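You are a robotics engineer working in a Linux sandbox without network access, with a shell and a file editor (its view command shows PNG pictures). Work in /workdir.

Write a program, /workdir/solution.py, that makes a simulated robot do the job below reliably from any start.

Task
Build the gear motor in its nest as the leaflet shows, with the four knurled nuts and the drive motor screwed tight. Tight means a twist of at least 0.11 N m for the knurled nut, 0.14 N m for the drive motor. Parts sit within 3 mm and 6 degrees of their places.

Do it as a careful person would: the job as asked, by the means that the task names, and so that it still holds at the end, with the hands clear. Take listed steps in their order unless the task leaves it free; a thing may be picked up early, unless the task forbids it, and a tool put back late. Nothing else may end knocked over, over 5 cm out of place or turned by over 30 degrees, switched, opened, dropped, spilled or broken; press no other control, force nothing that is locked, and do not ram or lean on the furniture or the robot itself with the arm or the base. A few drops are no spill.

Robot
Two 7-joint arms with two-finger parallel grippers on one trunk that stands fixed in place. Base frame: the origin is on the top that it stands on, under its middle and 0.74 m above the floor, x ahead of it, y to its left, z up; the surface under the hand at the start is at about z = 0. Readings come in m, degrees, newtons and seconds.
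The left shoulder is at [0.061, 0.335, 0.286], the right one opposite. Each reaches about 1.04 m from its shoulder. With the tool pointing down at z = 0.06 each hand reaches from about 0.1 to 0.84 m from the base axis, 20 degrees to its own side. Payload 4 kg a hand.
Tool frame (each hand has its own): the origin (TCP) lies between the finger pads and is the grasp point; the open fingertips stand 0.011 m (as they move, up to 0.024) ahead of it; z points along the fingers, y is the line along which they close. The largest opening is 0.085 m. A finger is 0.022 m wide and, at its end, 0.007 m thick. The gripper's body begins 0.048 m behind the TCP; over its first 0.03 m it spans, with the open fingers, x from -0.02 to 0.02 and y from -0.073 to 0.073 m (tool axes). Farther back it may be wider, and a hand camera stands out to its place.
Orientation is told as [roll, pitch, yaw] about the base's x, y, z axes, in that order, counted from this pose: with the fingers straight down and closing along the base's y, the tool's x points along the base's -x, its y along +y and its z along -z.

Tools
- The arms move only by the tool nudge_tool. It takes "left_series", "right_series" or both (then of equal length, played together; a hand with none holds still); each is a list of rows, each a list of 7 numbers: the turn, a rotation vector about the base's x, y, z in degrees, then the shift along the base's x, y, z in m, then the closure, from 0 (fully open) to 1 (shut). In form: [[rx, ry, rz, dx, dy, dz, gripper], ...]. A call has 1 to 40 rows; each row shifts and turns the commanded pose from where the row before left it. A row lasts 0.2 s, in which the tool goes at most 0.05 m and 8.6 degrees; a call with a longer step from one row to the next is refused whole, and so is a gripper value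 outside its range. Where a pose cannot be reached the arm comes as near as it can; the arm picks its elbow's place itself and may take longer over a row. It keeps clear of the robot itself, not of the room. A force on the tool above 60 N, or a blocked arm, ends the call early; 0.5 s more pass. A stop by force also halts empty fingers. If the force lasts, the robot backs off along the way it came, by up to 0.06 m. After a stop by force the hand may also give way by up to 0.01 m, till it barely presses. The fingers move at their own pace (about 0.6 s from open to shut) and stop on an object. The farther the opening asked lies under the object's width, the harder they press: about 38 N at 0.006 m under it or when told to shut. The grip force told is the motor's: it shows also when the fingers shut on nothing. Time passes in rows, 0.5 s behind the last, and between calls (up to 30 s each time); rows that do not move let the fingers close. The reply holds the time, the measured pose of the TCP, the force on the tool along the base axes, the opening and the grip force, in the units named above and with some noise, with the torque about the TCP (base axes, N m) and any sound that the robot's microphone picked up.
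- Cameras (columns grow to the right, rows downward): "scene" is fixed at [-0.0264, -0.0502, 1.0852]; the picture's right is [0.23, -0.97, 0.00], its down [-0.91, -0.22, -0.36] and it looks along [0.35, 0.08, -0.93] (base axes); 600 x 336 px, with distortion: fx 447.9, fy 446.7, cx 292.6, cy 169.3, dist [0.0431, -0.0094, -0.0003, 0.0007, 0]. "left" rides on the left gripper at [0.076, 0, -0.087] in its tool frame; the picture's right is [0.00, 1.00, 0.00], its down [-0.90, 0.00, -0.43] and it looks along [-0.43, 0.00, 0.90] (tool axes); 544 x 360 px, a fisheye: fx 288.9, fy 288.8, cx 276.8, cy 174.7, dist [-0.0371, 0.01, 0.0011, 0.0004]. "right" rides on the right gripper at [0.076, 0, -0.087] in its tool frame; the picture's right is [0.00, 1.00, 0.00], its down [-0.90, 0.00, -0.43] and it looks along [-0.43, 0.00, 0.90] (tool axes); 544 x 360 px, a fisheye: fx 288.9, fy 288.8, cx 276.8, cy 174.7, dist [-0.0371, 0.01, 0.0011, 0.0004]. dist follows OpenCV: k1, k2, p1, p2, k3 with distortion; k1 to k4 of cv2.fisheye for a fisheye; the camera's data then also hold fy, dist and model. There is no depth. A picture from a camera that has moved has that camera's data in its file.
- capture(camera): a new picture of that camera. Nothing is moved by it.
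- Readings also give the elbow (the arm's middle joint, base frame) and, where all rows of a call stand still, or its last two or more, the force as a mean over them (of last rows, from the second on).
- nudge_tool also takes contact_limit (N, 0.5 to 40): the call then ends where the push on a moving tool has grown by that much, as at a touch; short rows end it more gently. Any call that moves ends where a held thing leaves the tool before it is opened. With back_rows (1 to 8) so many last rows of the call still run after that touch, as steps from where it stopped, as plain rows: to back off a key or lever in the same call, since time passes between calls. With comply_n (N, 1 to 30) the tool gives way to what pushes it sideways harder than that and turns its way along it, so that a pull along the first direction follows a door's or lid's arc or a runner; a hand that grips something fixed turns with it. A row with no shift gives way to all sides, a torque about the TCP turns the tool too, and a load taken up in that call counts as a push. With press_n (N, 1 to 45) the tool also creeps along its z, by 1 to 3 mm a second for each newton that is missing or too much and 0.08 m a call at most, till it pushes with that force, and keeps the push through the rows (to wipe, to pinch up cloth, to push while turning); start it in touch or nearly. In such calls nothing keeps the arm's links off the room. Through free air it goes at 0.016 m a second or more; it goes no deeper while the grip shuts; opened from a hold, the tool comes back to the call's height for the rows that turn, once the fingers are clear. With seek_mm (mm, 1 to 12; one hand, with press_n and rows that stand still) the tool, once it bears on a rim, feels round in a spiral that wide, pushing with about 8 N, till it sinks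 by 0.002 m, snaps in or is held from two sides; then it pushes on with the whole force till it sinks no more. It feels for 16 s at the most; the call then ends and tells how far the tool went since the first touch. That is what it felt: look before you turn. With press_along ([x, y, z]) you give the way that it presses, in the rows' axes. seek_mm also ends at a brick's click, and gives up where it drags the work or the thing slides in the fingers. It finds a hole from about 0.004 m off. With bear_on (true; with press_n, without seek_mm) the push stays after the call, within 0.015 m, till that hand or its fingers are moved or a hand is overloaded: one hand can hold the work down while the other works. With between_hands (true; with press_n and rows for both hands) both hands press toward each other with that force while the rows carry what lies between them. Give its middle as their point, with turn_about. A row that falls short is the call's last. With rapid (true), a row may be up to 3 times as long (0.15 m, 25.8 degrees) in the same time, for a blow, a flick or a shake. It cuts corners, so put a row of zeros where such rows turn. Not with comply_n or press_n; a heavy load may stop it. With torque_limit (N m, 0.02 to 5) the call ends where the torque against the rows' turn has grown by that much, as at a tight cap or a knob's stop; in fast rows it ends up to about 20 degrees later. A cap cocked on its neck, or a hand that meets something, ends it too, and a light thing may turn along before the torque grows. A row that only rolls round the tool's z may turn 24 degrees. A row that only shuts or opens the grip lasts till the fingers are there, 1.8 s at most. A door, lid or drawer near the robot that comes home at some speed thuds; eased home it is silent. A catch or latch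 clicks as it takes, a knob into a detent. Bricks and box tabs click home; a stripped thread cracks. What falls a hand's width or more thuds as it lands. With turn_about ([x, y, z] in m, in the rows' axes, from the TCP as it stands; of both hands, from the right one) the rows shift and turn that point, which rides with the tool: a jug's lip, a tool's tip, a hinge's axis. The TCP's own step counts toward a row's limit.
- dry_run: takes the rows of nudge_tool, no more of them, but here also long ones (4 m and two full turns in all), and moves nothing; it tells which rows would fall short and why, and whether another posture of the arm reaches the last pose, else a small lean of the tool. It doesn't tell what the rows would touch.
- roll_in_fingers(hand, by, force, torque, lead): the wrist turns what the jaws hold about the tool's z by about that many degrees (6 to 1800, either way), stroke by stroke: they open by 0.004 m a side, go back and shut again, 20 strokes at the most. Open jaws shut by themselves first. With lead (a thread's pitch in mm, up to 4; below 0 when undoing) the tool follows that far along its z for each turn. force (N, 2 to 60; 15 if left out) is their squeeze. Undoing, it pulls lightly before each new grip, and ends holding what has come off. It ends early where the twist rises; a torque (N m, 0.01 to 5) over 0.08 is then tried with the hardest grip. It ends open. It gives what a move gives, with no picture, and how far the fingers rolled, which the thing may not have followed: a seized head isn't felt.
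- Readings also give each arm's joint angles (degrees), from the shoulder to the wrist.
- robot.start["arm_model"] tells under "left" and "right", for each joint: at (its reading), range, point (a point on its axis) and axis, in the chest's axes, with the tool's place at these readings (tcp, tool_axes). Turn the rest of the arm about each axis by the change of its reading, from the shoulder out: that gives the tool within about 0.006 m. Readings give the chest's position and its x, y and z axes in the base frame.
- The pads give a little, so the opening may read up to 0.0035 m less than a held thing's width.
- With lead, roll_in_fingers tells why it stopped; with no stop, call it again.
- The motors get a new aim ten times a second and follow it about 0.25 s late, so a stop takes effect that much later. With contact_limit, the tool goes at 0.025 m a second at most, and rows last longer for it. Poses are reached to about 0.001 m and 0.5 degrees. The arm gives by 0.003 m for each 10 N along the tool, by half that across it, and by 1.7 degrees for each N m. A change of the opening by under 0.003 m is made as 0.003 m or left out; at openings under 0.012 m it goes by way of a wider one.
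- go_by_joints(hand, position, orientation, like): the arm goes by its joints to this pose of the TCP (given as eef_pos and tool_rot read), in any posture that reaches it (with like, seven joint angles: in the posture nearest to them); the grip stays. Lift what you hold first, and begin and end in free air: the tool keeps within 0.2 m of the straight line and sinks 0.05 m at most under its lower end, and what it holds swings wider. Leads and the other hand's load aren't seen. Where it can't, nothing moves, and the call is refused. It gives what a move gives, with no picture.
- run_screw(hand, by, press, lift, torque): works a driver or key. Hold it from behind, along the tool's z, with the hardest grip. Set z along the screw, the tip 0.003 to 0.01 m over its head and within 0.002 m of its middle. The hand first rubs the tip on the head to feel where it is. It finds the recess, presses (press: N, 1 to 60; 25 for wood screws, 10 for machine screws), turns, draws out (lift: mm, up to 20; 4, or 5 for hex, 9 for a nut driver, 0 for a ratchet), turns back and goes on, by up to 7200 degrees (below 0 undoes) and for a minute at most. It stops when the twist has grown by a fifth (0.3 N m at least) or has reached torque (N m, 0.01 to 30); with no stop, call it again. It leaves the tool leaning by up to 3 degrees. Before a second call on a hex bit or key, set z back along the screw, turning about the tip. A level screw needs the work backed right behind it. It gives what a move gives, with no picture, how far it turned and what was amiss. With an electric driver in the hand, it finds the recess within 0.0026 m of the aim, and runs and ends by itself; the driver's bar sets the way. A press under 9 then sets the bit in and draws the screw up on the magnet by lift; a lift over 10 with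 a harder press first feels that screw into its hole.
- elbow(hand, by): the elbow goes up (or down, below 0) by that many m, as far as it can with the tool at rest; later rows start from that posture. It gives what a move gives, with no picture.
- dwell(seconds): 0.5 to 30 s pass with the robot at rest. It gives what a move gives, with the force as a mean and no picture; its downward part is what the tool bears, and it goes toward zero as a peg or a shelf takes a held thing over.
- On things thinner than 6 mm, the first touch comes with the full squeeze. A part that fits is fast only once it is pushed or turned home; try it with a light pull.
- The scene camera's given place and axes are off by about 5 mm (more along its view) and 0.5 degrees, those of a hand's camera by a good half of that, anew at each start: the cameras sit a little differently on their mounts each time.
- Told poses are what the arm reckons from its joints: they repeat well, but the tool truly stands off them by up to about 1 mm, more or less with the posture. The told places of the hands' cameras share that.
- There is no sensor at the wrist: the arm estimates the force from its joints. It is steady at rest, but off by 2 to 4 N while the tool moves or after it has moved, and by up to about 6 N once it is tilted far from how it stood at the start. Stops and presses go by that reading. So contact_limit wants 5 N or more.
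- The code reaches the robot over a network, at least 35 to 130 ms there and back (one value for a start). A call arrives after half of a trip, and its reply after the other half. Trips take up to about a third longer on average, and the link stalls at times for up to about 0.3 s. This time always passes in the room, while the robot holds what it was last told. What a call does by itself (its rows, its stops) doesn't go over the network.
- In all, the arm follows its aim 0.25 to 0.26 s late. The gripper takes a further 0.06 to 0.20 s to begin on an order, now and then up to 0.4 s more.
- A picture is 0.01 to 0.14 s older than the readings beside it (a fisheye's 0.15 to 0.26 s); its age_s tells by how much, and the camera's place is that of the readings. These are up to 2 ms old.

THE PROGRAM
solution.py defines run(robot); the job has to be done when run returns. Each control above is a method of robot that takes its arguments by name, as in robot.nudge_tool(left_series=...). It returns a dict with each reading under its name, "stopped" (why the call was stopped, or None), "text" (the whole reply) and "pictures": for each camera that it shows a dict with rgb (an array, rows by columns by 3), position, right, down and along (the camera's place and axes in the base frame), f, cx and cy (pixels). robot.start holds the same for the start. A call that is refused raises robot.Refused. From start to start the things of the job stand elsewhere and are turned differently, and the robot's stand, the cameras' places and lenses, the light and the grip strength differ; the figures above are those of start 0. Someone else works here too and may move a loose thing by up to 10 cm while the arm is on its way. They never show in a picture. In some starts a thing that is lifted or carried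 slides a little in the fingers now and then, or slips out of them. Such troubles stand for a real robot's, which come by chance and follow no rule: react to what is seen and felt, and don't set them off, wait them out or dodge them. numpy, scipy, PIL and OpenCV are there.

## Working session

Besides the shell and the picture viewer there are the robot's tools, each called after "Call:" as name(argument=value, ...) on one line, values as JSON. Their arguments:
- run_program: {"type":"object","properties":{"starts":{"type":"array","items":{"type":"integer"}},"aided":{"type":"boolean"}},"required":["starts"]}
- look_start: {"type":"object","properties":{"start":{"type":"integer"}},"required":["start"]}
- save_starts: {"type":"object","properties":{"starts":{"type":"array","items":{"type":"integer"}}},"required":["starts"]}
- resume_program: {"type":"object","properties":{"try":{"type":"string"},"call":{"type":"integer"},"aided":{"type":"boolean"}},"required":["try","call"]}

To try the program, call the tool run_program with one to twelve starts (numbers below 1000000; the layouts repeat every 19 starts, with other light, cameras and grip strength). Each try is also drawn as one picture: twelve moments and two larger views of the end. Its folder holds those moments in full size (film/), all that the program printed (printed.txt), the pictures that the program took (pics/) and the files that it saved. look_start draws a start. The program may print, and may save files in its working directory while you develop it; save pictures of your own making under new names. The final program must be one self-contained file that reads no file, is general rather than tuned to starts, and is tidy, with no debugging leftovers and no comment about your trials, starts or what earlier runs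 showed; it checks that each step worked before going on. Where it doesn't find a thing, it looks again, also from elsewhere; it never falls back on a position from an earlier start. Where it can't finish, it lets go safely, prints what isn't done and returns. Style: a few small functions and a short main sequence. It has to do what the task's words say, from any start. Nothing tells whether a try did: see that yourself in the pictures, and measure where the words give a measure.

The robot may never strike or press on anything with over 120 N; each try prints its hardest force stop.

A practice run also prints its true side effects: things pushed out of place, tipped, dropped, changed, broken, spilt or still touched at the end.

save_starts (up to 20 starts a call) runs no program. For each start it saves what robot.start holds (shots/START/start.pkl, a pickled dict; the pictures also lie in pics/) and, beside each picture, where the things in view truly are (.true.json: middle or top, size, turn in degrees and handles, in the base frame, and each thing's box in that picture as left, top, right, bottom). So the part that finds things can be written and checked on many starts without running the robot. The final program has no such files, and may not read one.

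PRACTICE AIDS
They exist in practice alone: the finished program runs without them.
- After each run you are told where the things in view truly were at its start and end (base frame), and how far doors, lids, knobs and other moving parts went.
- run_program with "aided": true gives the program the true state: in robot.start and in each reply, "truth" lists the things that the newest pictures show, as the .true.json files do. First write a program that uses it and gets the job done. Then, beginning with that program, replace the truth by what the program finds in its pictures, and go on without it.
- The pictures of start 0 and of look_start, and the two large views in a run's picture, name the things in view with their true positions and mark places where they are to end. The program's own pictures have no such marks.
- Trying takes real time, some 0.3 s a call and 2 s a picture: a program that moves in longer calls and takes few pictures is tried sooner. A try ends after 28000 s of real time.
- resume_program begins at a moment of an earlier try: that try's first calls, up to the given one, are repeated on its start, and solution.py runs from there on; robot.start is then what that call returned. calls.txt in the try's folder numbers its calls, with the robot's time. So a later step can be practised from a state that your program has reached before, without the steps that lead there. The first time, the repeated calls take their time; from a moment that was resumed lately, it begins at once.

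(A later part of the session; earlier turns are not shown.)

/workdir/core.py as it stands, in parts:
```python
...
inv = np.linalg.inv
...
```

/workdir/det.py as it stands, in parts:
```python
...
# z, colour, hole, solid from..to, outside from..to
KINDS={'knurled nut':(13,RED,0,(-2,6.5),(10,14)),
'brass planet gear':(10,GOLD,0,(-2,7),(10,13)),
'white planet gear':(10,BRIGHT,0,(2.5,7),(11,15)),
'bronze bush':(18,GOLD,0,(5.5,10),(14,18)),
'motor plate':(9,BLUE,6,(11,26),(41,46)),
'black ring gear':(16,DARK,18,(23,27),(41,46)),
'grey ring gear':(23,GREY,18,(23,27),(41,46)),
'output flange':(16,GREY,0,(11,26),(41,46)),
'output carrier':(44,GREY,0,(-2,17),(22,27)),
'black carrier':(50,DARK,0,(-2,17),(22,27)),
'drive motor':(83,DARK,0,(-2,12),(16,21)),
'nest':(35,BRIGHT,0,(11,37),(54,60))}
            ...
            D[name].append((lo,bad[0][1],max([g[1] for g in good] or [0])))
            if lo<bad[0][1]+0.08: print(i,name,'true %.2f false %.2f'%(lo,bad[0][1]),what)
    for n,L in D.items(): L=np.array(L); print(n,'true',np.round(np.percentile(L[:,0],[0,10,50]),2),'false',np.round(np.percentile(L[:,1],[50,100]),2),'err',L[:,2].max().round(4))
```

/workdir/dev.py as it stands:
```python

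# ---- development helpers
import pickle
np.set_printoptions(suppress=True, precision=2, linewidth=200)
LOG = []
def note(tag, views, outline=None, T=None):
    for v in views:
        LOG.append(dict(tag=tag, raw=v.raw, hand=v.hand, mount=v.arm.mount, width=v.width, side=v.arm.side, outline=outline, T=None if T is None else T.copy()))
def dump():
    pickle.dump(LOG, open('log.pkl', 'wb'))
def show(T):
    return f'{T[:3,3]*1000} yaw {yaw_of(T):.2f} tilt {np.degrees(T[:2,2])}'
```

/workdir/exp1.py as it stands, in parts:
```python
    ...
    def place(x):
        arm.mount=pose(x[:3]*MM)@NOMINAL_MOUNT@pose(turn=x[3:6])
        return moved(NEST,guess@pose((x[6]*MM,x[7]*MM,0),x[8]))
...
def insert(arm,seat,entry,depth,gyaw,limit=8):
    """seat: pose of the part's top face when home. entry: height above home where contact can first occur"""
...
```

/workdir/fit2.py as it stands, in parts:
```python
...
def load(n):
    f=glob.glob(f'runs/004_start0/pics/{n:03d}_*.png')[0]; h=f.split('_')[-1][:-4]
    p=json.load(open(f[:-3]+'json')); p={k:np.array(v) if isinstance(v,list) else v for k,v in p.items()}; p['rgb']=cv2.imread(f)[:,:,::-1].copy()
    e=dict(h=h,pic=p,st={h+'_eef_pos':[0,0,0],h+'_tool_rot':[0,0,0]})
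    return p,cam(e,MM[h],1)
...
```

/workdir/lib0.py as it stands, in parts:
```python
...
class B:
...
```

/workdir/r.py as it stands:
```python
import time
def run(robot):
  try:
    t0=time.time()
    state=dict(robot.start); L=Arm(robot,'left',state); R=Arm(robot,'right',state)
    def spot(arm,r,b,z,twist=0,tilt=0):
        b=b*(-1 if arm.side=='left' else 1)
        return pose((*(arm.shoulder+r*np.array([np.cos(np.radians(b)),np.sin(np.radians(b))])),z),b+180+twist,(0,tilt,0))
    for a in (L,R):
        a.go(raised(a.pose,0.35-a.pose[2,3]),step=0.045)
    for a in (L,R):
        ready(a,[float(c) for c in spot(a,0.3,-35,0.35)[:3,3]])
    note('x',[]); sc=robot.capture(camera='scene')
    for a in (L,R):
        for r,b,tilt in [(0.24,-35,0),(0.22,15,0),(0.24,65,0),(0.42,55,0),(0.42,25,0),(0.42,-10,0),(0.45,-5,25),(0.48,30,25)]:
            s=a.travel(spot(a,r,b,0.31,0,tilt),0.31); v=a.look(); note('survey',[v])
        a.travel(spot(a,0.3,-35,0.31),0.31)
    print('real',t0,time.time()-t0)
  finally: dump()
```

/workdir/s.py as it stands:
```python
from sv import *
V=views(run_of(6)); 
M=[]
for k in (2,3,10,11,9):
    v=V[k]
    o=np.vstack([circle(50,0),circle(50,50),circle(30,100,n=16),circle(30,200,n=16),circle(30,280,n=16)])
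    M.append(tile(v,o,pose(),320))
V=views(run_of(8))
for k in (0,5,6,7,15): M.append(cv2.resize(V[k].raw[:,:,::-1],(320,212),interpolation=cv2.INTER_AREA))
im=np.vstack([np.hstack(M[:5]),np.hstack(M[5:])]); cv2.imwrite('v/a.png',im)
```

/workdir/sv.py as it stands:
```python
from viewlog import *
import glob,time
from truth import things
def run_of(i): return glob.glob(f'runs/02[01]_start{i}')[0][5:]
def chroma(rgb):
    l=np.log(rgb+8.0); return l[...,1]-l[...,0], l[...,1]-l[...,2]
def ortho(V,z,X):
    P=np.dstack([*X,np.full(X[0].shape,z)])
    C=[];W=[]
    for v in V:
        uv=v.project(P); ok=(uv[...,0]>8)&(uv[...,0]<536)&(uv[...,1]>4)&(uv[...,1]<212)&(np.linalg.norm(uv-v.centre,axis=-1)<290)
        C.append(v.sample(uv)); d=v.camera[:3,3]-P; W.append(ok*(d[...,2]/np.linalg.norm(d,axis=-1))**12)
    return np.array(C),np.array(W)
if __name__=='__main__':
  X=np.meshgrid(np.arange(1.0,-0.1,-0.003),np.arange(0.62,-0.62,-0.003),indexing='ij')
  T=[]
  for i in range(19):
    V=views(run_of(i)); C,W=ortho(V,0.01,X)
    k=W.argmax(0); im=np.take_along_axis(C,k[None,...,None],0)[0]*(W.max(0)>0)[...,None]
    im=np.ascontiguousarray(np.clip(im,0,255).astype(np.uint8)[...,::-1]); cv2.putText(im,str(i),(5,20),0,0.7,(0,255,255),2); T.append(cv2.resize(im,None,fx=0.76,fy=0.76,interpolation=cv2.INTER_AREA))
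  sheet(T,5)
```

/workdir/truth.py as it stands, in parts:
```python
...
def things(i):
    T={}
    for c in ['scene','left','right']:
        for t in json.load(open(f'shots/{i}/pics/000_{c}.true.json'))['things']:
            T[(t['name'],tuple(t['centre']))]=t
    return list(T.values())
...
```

```bash
mkdir -p /workdir/old && cd /workdir && mv core.py det.py dev.py exp1.py fit1.py fit2.py lib0.py r.py restore.py s.py sh.py sv.py t1.py t2.py vis0.py viewlog.py old/ && cat > p1.py <<'E'
"""Builds the gear motor in its nest, step by step as the leaflet shows.

Lengths are in mm, angles in degrees, poses are 4x4 matrices. A hand's pose has z pointing away from
the fingers, y along the line on which they close and its camera toward -x. A part's pose lies in the
middle of its top face.
"""
from collections import namedtuple
from dataclasses import dataclass
from functools import cached_property, lru_cache

import cv2
import numpy as np
from numpy.linalg import inv, norm
from scipy.ndimage import gaussian_filter1d
from scipy.spatial.distance import cdist
from scipy.spatial.transform import Rotation


class Trouble(Exception):
    """A step did not work and can be tried again."""


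class Failure(Exception):
    """The job cannot go on."""


# ---------------------------------------------------------------- geometry

def wrap(angle, period=360.0):
    return (angle + period / 2) % period - period / 2


def heading(angle):
    return np.array([np.cos(np.radians(angle)), np.sin(np.radians(angle))])


def direction(vector):
    return np.degrees(np.arctan2(vector[1], vector[0]))


def pose(position=(0, 0, 0), yaw=0.0, tilt=0.0, roll=0.0):
    T = np.eye(4)
    T[:3, :3] = Rotation.from_euler('xyz', [roll, tilt, yaw], degrees=True).as_matrix()
    T[:3, 3] = position
    return T


def raised(T, height):
    return pose((0, 0, height)) @ T


def yaw_of(T):
    return direction((T[1, 1], -T[0, 1]))


def tilt_of(T):
    return direction((T[2, 2], -T[2, 0]))


def apply(T, points):
    return np.asarray(points) @ T[:3, :3].T + T[:3, 3]


def difference(goal, now):
    """The turn and the shift that lead from one pose to another, as in a row."""
    turn = Rotation.from_matrix(goal[:3, :3] @ now[:3, :3].T).as_rotvec(degrees=True)
    return np.r_[turn, goal[:3, 3] - now[:3, 3]]


# ---------------------------------------------------------------- the parts
# An outline has a row for each edge point: place, outward normal, and 1 if it is lighter outside,
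# -1 if it is darker, 0 if either may be.

def circle(radius, z=0.0, at=(0, 0), n=32, lighter=0):
    normals = heading(np.arange(n) * 360 / n).T
    return np.array([[*(at + radius * a), z, *a, 0, lighter] for a in normals])


def square(half, z=0.0, n=10, lighter=0):
    side = np.array([[half, u * half, z, 1, 0, 0, lighter] for u in np.linspace(-0.8, 0.8, n)])
    return np.vstack([moved(side, pose(yaw=a)) for a in (0, 90, 180, 270)])


def moved(outline, T):
    return np.c_[apply(T, outline[:, :3]), outline[:, 3:6] @ T[:3, :3].T, outline[:, 6]]


@dataclass(frozen=True, eq=False)
class Part:
    name: str
    kind: str
    colour: str
    outline: np.ndarray
    width: float
    hole: float          # radius of the hole in its middle
    length: float        # from its top face down to its foot
    bite: float = 0      # how far the fingertips reach below its top face
    seat: float = 0      # top face above the nest's floor when it is home
    entry: float = 0     # height above home at which it first meets the other parts
    proud: float = 0     # height above home at which the fingers have brought it far enough
    racked: float = 0    # foot above the bench while it waits in the rack
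    tall: float = 0      # studs or pins above its top face
    pitch: float = 0
    torque: float = 0

    @property
    def square(self):
        return self.kind in ('nest', 'flange', 'frame')

    @property
    def radius(self):
        return self.width / 2 * (2 ** 0.5 if self.square else 1)

    @property
    def top(self):
        return self.racked + self.length


STUDS = np.array([(22, 22), (-22, -22), (22, -22), (-22, 22)])
PINS = 13 * heading(np.array([0, 120, 240])).T
STUD_TOP = 71
PEDESTAL = 8  # height of the plate that the nest stands on

BOLT_HOLES = np.vstack([circle(2.3, at=stud, n=12, lighter=1) for stud in STUDS])
RING = np.vstack([square(28), circle(21.7), BOLT_HOLES])
PLANET = np.vstack([circle(8), circle(2, n=16, lighter=1)])
NEST_HOLE = circle(7.8, n=64, lighter=1)

NEST = Part('nest', 'nest', 'white', np.vstack([square(39.1, 3.6, 6, -1), square(28.5, 3.6, 6), NEST_HOLE]),
            width=78, hole=7.8, length=32)
FLANGE = Part('output flange', 'flange', 'steel', np.vstack([square(28), circle(8, lighter=1)]),
              width=56, hole=8, length=16, bite=9, seat=16, entry=5, tall=55)
BUSH = Part('bronze bush', 'bush', 'gold', np.vstack([circle(11), circle(4.2, n=20, lighter=1)]),
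            width=22, hole=4.2, length=18, bite=5, seat=22, entry=13, proud=6.6)
OUTPUT_CARRIER = Part('output carrier', 'carrier', 'steel', circle(19, n=48),
                      width=38, hole=0, length=43.5, bite=6, seat=27, entry=39, tall=9.5)
BRASS_PLANET = Part('brass planet gear', 'planet', 'gold', PLANET,
                    width=16, hole=2, length=10, bite=4.5, seat=37.3, entry=10, proud=5)
GREY_RING = Part('grey ring gear', 'frame', 'steel', RING,
                 width=56, hole=21.7, length=23, bite=16, seat=39, entry=55)
BLACK_CARRIER = Part('black carrier', 'carrier', 'black', circle(19, n=48),
                     width=38, hole=0, length=14, bite=3.2, seat=43.2, entry=11, racked=36.6, tall=9.5)
WHITE_PLANET = Part('white planet gear', 'planet', 'white', PLANET,
                    width=16, hole=2, length=10, bite=4.5, seat=53.4, entry=10, proud=5)
BLACK_RING = Part('black ring gear', 'frame', 'black', RING,
                  width=56, hole=21.7, length=16, bite=12, seat=55, entry=32)
PLATE = Part('motor plate', 'frame', 'blue', np.vstack([square(28), circle(8.4, 1.7, lighter=1), BOLT_HOLES]),
             width=56, hole=8.4, length=9, bite=7, seat=64, entry=16)
NUT = Part('knurled nut', 'screw', 'red', np.vstack([circle(7.3), circle(2, n=16, lighter=1)]),
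           width=15, hole=2, length=14, bite=9.5, seat=78, entry=7, proud=4.3, pitch=0.7, torque=0.18)
MOTOR = Part('drive motor', 'screw', 'black', circle(14, n=48),
             width=28, hole=0, length=59, bite=20, seat=104, entry=21, proud=3.5, racked=24, tall=2,
             pitch=1.0, torque=0.25)

MIDDLE = (0, 0)
LEAFLET = [(FLANGE, MIDDLE), (BUSH, MIDDLE), (OUTPUT_CARRIER, MIDDLE),
           *[(BRASS_PLANET, pin) for pin in PINS], (GREY_RING, MIDDLE), (BLACK_CARRIER, MIDDLE),
           *[(WHITE_PLANET, pin) for pin in PINS], (BLACK_RING, MIDDLE), (PLATE, MIDDLE),
           *[(NUT, stud) for stud in STUDS], (MOTOR, MIDDLE)]


# ---------------------------------------------------------------- pictures

CAMERA_MOUNT = pose((-76, 0, 87), tilt=-25.5) @ pose(yaw=90, roll=180)


@lru_cache
def unhidden(shape):
    """The pixels of a hand camera that the open gripper and the lens's rim leave free."""
    rows, columns = np.indices(shape)
    x, y = columns - shape[1] / 2 - 5, rows - shape[0] / 2 + 5
    free = (np.hypot(x, y) < 285) & ((y < 37) | ((abs(x) < 85) & (y < 160)))
    return cv2.erode(free.astype(np.float32), np.ones((7, 7)), borderValue=0)


class View:
    """A picture from a hand's camera."""

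    def __init__(self, picture, arm):
        self.arm, self.hand = arm, arm.pose
        self.focal = np.array([picture['f'], picture['fy']])
        self.centre = np.array([picture['cx'], picture['cy']])
        self.distortion = [*picture['dist'][::-1], 1]
        self.rgb = cv2.GaussianBlur(picture['rgb'].astype(np.float32), (0, 0), 0.7)

    @property
    def camera(self):
        return self.hand @ self.arm.mount

    @cached_property
    def colours(self):
        """Masks of the parts' colours; the green mat tells the cast and the strength of the light."""
        log = np.log(self.rgb + 8)
        u, v = log[..., 1] - log[..., 0], log[..., 1] - log[..., 2]
        green = (u > 0.3) & (u < 0.85) & (v > 0.1) & (v < 0.55)
        if green.sum() < 500:
            raise Trouble('the bench is not in view')
        u, v = u - np.median(u[green]) + 0.56, v - np.median(v[green]) + 0.31
        light = self.rgb.max(2) / np.median(self.rgb[green, 1])
        red = (u < -0.3) & (v < 0.25 - 0.3 * u)
        gold = (v - 0.55 * u > 0.25) & (v > 0.2) & (u < 0.25) & ~red
        grey = (u < 0.28) & ~red & ~gold
        masks = dict(mat=(u > 0.28) & (v > 0.05) & (v < 0.6), red=red, gold=gold, blue=(v < -0.2) & (u > 0.3),
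                     white=grey & (light > 0.75), steel=grey * np.clip(0.3 + light, 0, 1),
                     black=grey * np.clip(2.4 - 2 * light, 0, 1))
        return {name: mask.astype(np.float32) for name, mask in masks.items()}

    def project(self, points):
        q = apply(inv(self.camera), points)
        r = np.maximum(np.hypot(q[..., 0], q[..., 1]), 1e-9)
        angle = np.arctan2(r, q[..., 2])
        bent = angle * np.polyval(self.distortion, np.minimum(angle, 1.3) ** 2)
        return q[..., :2] * (bent / r)[..., None] * self.focal + self.centre

    def sample(self, pixels, image=None):
        method = cv2.INTER_CUBIC if image is None else cv2.INTER_LINEAR
        return cv2.remap(self.rgb if image is None else image, pixels.astype(np.float32), None, method)

    def edges(self, outline, reach):
        """For each point of the outline the strongest edge within reach: its pixel, normal and weight."""
        points, normals = outline[:, :3], outline[:, 3:6]
        pixels = self.project(points)
        along = self.project(points + 0.1 * np.cross(normals, [0, 0, 1])) - pixels
        along /= norm(along, axis=1, keepdims=True) + 1e-12
        across = along[:, ::-1] * [1, -1]
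        across *= np.sign(((self.project(points + 0.1 * normals) - pixels) * across).sum(1))[:, None]
        steps = np.arange(-reach - 1, reach + 1.01, 0.25)
        line = pixels[:, None] + steps[:, None] * across[:, None]
        profile = sum(self.sample(line + k * along[:, None]) for k in (-0.7, 0, 0.7)) / 3
        change = profile[:, 4:] - profile[:, :-4]
        slope = norm(change, axis=2) * (change.sum(2) * outline[:, 6:7] >= 0)
        k, i = np.arange(len(pixels)), slope[:, 2:-2].argmax(1) + 2
        before, peak, after = slope[k, i - 2], slope[k, i], slope[k, i + 2]
        finer = np.clip(0.25 * (before - after) / np.minimum(before - 2 * peak + after, -1e-6), -0.5, 0.5)
        weight = (peak >= np.maximum(before, after)) * np.clip((peak - 3) / 10, 0, 1)
        return pixels + (steps[i + 2] + finer)[:, None] * across, across, weight


def solve(views, place, spread, reaches):
    """Find the unknowns x that put the outline place(x) on the edges; also the share of it that fits."""
    x = np.zeros(len(spread))
    for reach in reaches:
        found = [view.edges(place(x * spread), reach) for view in views]
        strength = np.concatenate([edge[2] for edge in found])

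        def misfit(x):
            points = place(x * spread)[:, :3]
            return np.concatenate([((view.project(points) - pixels) * normals).sum(1)
                                   for view, (pixels, normals, _) in zip(views, found)])
        for _ in range(4):
            r = misfit(x)
            J = np.stack([(misfit(x + d) - r) / 1e-3 for d in 1e-3 * np.eye(len(x))], 1)
            w = strength / (1 + (r / (0.3 * reach)) ** 2)
            x -= np.linalg.solve(J.T @ (w[:, None] * J) + np.eye(len(x)), J.T @ (w * r) + x)
    return x * spread, np.mean((strength > 0.1) & (abs(misfit(x)) < 0.8))


def fit(views, outline, guess, spread, reaches=(4, 2.5, 1.5, 1.5)):
    """The pose of an outline near a guess; spread says how far x, y, z, yaw and tilt may be off."""
    x, quality = solve(views, lambda x: moved(outline, guess @ pose(x[:3], *x[3:])), spread, reaches)
    return guess @ pose(x[:3], *x[3:]), quality


def pin_yaw(views, T):
    """The direction of a carrier's pins: where all three show an upright edge on either side."""
    ring = 13 * heading(np.arange(0, 360, 0.25)).T
    points = np.array([[(*p, z) for z in np.arange(1.5, 9.1, 0.75)] for p in ring]) + T[:3, 3]
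    score = 0
    for view in views:
        side = np.cross(points - view.camera[:3, 3], [0, 0, 1])
        side /= norm(side, axis=-1, keepdims=True)
        a, b, c, d = (view.sample(view.project(points + s * side)) for s in (-2.15, -1.35, 1.35, 2.15))
        score += np.sqrt(norm(a - b, axis=-1) * norm(c - d, axis=-1)).mean(1).reshape(3, -1).sum(0)
    return gaussian_filter1d(score, 6, mode='wrap').argmax() / 4


# ---------------------------------------------------------------- the bench, as a map

CELL = 2
GRID = np.dstack(np.meshgrid(np.arange(-140, 1060, CELL), np.arange(-680, 680, CELL), indexing='ij'))
LEVELS = (2, 5, 8, 11, 15, 19, 24, 30, 37, 45, 54, 64, 76, 90, 110, 135, 165, 200, 240, 280)


def cells(points):
    index = np.round((np.asarray(points)[..., :2] - GRID[0, 0]) / CELL).astype(int)
    return tuple(np.moveaxis(np.clip(index, 0, np.array(GRID.shape[:2]) - 1), -1, 0))


def distances(T):
    return norm(GRID - T[:2, 3], axis=-1)


def footprint(part, T, margin):
    offset = (GRID - T[:2, 3]) @ T[:2, :2]
    return norm(offset, np.inf if part.square else 2, axis=-1) < part.width / 2 + margin


def grown(image, radius):
    size = 2 * int(radius / CELL) + 1
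    return cv2.dilate(image.astype(np.float32), cv2.getStructuringElement(cv2.MORPH_ELLIPSE, (size, size)))


def depth_inside(mask):
    return CELL * cv2.distanceTransform(np.pad(mask, 1).astype(np.uint8), cv2.DIST_L2, 5)[1:-1, 1:-1]


def band(image, inner, outer):
    """The mean over a ring round each cell."""
    n = int(outer / CELL) + 1
    r = CELL * np.hypot(*np.mgrid[-n:n + 1, -n:n + 1])
    kernel = np.clip(np.minimum(r - inner, outer - r) / CELL + 0.5, 0, 1)
    return cv2.filter2D(image, -1, kernel / kernel.sum())


def from_above(views, z, *colours):
    """Maps of these colours at height z; steep views count most."""
    points = np.dstack([GRID, np.full(GRID.shape[:2], z)])
    total, weights = 0, 1e-4
    for view in views:
        pixels, ray = view.project(points), view.camera[:3, 3] - points
        weight = view.sample(pixels, unhidden(view.rgb.shape[:2])) * (ray[..., 2] / norm(ray, axis=-1)) ** 8
        total = total + weight * np.array([view.sample(pixels, view.colours[c]) for c in colours])
        weights = weights + weight
    return (total / weights).astype(np.float32)


def likeness(views, part):
    """For each cell, how much it looks like the middle of this part; and the map of its colour."""
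    colour, mat = from_above(views, part.top, part.colour, 'mat')
    score = band(colour, part.hole + 1 if part.hole > 2 else -2, part.width / 2 - 1.5)
    score -= band(colour, part.radius + 2.5, part.radius + 6.5)
    if part.hole > 20:
        score -= band(colour, -2, part.hole - 4)
    return score * np.minimum(1, 0.3 + 2 * band(mat, part.radius + 6, part.radius + 36)), colour


def best_place(part, score, colour):
    """The rough pose of the part at the best cell; a square's yaw comes from its corners."""
    T = pose((*GRID[np.unravel_index(score.argmax(), score.shape)], part.top))
    if not part.square:
        return T
    corners = abs(distances(T) / (part.width / 2) - 1.2) < 0.2
    angles = np.radians(direction((GRID[corners] - T[:2, 3]).T))
    return T @ pose(yaw=np.angle((colour[corners] * np.exp(4j * angles)).sum(), deg=True) / 4 - 45)


class Bench:
    """What a round of pictures tells: where the mat is, how high things stand on it, where parts may be."""

    def __init__(self, views):
        self.views = views
        self.mat = from_above(views, 0, 'mat')[0] > 0.5
        _, labels, stats, _ = cv2.connectedComponentsWithStats(cv2.erode(self.mat.astype(np.uint8), None))
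        hull = cv2.convexHull(cv2.findNonZero((labels == 1 + stats[1:, 4].argmax()).astype(np.uint8)))
        self.inland = depth_inside(cv2.fillConvexPoly(np.zeros(self.mat.shape, np.uint8), hull, 1))
        self.heights = self.carve()
        self.searched = self.inland > 45
        self.likeness = {}

    def carve(self):
        """Space is free where some picture shows the mat through it."""
        heights = np.zeros(self.mat.shape, np.float32)
        for z, above in zip(LEVELS, LEVELS[1:]):
            possible = (self.inland > min(10 + 0.7 * z, 100)) & ((z < 60) | (grown(heights >= z, 12) > 0))
            points = np.c_[GRID[possible], np.full(possible.sum(), z)]
            seen = np.zeros(len(points))
            for view in self.views:
                rows, columns = view.rgb.shape[:2]
                u, v = np.clip(np.round(view.project(points)), 0, [columns - 1, rows - 1]).astype(int).T
                shown = unhidden((rows, columns))[v, u]
                filled = shown * view.colours['mat'][v, u] == 0
                points, seen = points[filled], (seen + shown)[filled]
            heights[cells(points[seen >= 2])] = above
        return heights

    def find(self, part, doubt=0):
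        if part not in self.likeness:
            self.likeness[part] = likeness(self.views, part)
        score, colour = self.likeness[part]
        score = score * self.searched - doubt
        return best_place(part, score, colour) if score.max() > 0.25 else None

    def take(self, part, T):
        self.heights[footprint(part, T, 4)] = 0
        self.searched &= ~footprint(part, T, 0)

    def reserve(self, nest):
        """The nest is not searched for parts, and counts as built up to the nuts."""
        self.heights[footprint(FLANGE, nest, 3)] = nest[2, 3] + NUT.seat
        self.searched &= ~footprint(NEST, nest, 0)

    def lift(self, points):
        """How far these points have to rise to pass over everything."""
        return (grown(self.heights, 10)[cells(points)] + 10 - points[..., 2]).max()

    def room(self, part, T):
        """A function that tells how much room, up to 10 mm, some points have among the part's neighbours."""
        heights = np.where(footprint(part, T, 3), 0, self.heights)
        maps = np.array([grown(heights, radius) for radius in (0, 2, 4, 6, 8)])

        def measure(points):
            gaps = (points[:, 2] - maps[(slice(None), *cells(points))]).min(1)
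            return 2 * (gaps > 0.5).sum() + 0.2 * min(gaps[0], 0)
        return measure

    def free_places(self, near):
        """Places with bare mat all round, the nearest first."""
        room = depth_inside(self.mat & (self.heights == 0))[::10, ::10].ravel()
        places = GRID[::10, ::10].reshape(-1, 2)
        cost = norm(places - near, axis=1) - 8 * np.minimum(room, 85)
        return [places[i] for i in cost.argsort() if room[i] > 50]
E
cat > off.py <<'E'
import pickle,glob,sys,time,importlib
from p1 import *
from truth import things
np.set_printoptions(suppress=True,precision=2,linewidth=200)
class A: pass
CAM=dict(f=288.9,fy=288.8,cx=276.8,cy=174.7,dist=[-0.0371,0.01,0.0011,0.0004])
def mm(T): T=T.copy(); T[:3,3]*=1000; return T
def survey(i):
    out=[]
    for e in pickle.load(open(glob.glob(f'runs/02[01]_start{i}')[0]+'/log.pkl','rb')):
        a=A(); a.pose=mm(e['hand']); a.mount=mm(e['mount']); out.append(View(dict(rgb=e['raw'],**CAM),a))
    assert abs(out[0].arm.mount-CAMERA_MOUNT).max()<1e-6
    return out
def truth(i):
    T=[dict(t,centre=np.array(t['centre'])*1000) for t in things(i)]
    bc=[t for t in T if t['name']=='black carrier'][0]; B=pose(bc['centre'],bc['yaw']+92)
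    return [t for t in T if t['name']!='drive motor']+[dict(name='drive motor',centre=apply(B,[0,-66,0]),yaw=0),dict(name='nest',centre=apply(B,[-60,215,0]),yaw=bc['yaw']+92)]
def sheet(T,cols=6,out='v/a.png'):
    T=list(T)
    while len(T)%cols: T.append(T[0]*0)
    cv2.imwrite(out,np.vstack([np.hstack(T[i:i+cols]) for i in range(0,len(T),cols)]))
PARTS=[NEST]+list(dict.fromkeys(p for p,_ in LEAFLET))
E
cat > t_det.py <<'E'
from off import *
import collections
D=collections.defaultdict(list)
for i in eval(sys.argv[1]):
    t0=time.time(); V=survey(i); B=Bench(V); T=truth(i); t1=time.time()-t0
    for part in PARTS:
        B.find(part); s,c=B.likeness[part]; s=s*B.searched
        tr=[t for t in T if t['name']==part.name]; n=sum(p is part for p,_ in LEAFLET) or 1; P=[]
        for k in range(n+2):
            X=best_place(part,s,c); P.append((X,s.max())); s=np.where(distances(X)<part.radius+6,-1,s)
        err=lambda X:min([(norm(X[:2,3]-t['centre'][:2]),abs(wrap(yaw_of(X)-t['yaw'],90))*part.square) for t in tr] or [(99,0)])
        good=[(v,*err(X)) for X,v in P if err(X)[0]<12]; bad=[(X,v) for X,v in P if err(X)[0]>=12][n-len(tr):]
        lo=min([g[0] for g in good] or [1]) if len(good)==len(tr) else 0
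        near=min(T,key=lambda t:norm(bad[0][0][:2,3]-t['centre'][:2])); what=near['name'] if norm(bad[0][0][:2,3]-near['centre'][:2])<30 else bad[0][0][:2,3]
        D[part.name].append((lo,bad[0][1],max([g[1] for g in good] or [0]),max([g[2] for g in good] or [0])))
        if lo<bad[0][1]+0.08: print(i,part.name,'true %.2f false %.2f'%(lo,bad[0][1]),what)
        if part is NEST: N=P[0][0]; B.reserve(N)
        if part.square and part is not NEST or part in (BUSH,OUTPUT_CARRIER): B.searched&=~footprint(part,P[0][0],0)
    B.views=None; B.likeness={}
    np.savez_compressed(f'v/h{i}.npz',h=B.heights)
print('bench time',t1)
for n,L in D.items(): L=np.array(L); print(n,'true',np.percentile(L[:,0],[0,10,50]),'false',np.percentile(L[:,1],[50,100]),'err',L[:,2:].max(0))
E
(timeout 560 python t_det.py "range(0,10)" > v/o1.txt 2>&1 & timeout 560 python t_det.py "range(10,19)" > v/o2.txt 2>&1; wait); cat v/o1.txt v/o2.txt
```

```text
0 bronze bush true 0.81 false 0.87 brass planet gear
0 brass planet gear true 0.00 false 0.62 [ 610. -556.]
1 bronze bush true 0.84 false 0.76 brass planet gear
5 bronze bush true 0.75 false 0.69 brass planet gear
5 brass planet gear true 0.69 false 0.62 [ 618. -538.]
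7 bronze bush true 0.75 false 0.72 brass planet gear
7 drive motor true 0.74 false 0.69 [  74. -500.]
8 white planet gear true 0.00 false 0.56 [398. -52.]
bench time 2.417667865753174
nest true [0.86 0.88 0.9 ] false [0.69 0.74] err [4.47 0.7 ]
output flange true [0.95 0.97 0.98] false [0.62 0.66] err [5.   1.73]
bronze bush true [0.75 0.75 0.85] false [0.71 0.87] err [4.12 0.  ]
output carrier true [0.83 0.85 0.9 ] false [0.44 0.52] err [5. 0.]
brass planet gear true [0.   0.62 0.76] false [0.59 0.62] err [5. 0.]
grey ring gear true [0.71 0.71 0.81] false [0.58 0.65] err [3.61 1.38]
black carrier true [0.75 0.77 0.81] false [0.39 0.5 ] err [4.12 0.  ]
white planet gear true [0.   0.58 0.77] false [0.54 0.63] err [9.43 0.  ]
black ring gear true [0.83 0.83 0.88] false [0.14 0.17] err [5.   5.47]
motor plate true [0.98 0.98 0.99] false [0.56 0.57] err [5.   1.82]
knurled nut true [0.75 0.78 0.81] false [0.25 0.28] err [5.1 0. ]
drive motor true [0.68 0.73 0.82] false [0.4  0.69] err [4.12 0.  ]
10 bronze bush true 0.72 false 0.67 brass planet gear
13 bronze bush true 0.74 false 0.84 brass planet gear
13 brass planet gear true 0.00 false 0.48 [ 614. -540.]
13 white planet gear true 0.63 false 0.56 [608. 570.]
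14 bronze bush true 0.89 false 0.83 brass planet gear
bench time 4.20482325553894
nest true [0.79 0.83 0.88] false [0.69 0.74] err [4.47 1.22]
output flange true [0.75 0.85 0.98] false [0.62 0.7 ] err [5.   1.68]
bronze bush true [0.71 0.72 0.83] false [0.69 0.84] err [5.1 0. ]
output carrier true [0.52 0.52 0.91] false [0.44 0.52] err [8.6 0. ]
brass planet gear true [0.   0.55 0.75] false [0.56 0.61] err [5.83 0.  ]
grey ring gear true [0.6  0.67 0.89] false [0.61 0.75] err [5.1  1.67]
black carrier true [0.73 0.77 0.79] false [0.37 0.41] err [5.39 0.  ]
white planet gear true [0.63 0.64 0.72] false [0.54 0.71] err [5.1 0. ]
black ring gear true [0.73 0.77 0.9 ] false [0.14 0.16] err [4.47 2.03]
motor plate true [0.96 0.98 0.99] false [0.56 0.57] err [4.24 1.15]
knurled nut true [0.56 0.63 0.81] false [0.22 0.25] err [5.66 0.  ]
drive motor true [0.75 0.77 0.81] false [0.41 0.6 ] err [5.39 0.  ]
```

```bash
cd /workdir; cat > t_h.py <<'E'
from off import *
T=[]
for i in eval(sys.argv[1]):
    h=np.load(f'v/h{i}.npz')['h']; im=cv2.applyColorMap((255*np.sqrt(h/280)).astype(np.uint8),cv2.COLORMAP_TURBO); im[h==0]=30
    im=np.ascontiguousarray(im[::-1,::-1][60:, 50:-50]); cv2.putText(im,str(i),(5,20),0,0.7,(0,255,255),2); T.append(cv2.resize(im,None,fx=0.8,fy=0.8,interpolation=cv2.INTER_AREA))
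sheet(T,3)
E
python t_h.py "[0,1,8,12,16,17]"; python - <<'E'
import sys; sys.path.insert(0,'/workdir')
import os; os.chdir('/workdir')
from off import *
print([(t['name'],t['centre']) for t in truth(8)])
E
```

```text
[('output flange', array([ 183., -248.,   36.])), ('bronze bush', array([ 409., -252.,    9.])), ('output carrier', array([768., -18.,  27.])), ('black carrier', array([665.,  50.,  49.])), ('brass planet gear', array([356., -14.,   5.])), ('brass planet gear', array([299.,   8.,   5.])), ('brass planet gear', array([345., -80.,   5.])), ('white planet gear', array([751., -82.,   5.])), ('white planet gear', array([546., 104.,   5.])), ('white planet gear', array([ 885., -124.,    5.])), ('grey ring gear', array([ 393., -137.,   12.])), ('black ring gear', array([509., -96.,   8.])), ('motor plate', array([671., -97.,   6.])), ('knurled nut', array([ 867., -217.,    7.])), ('knurled nut', array([651., 110.,   7.])), ('knurled nut', array([ 652., -199.,    7.])), ('drive motor', array([731.,  50.,  49.])), ('nest', array([450., -10.,  49.]))]
```

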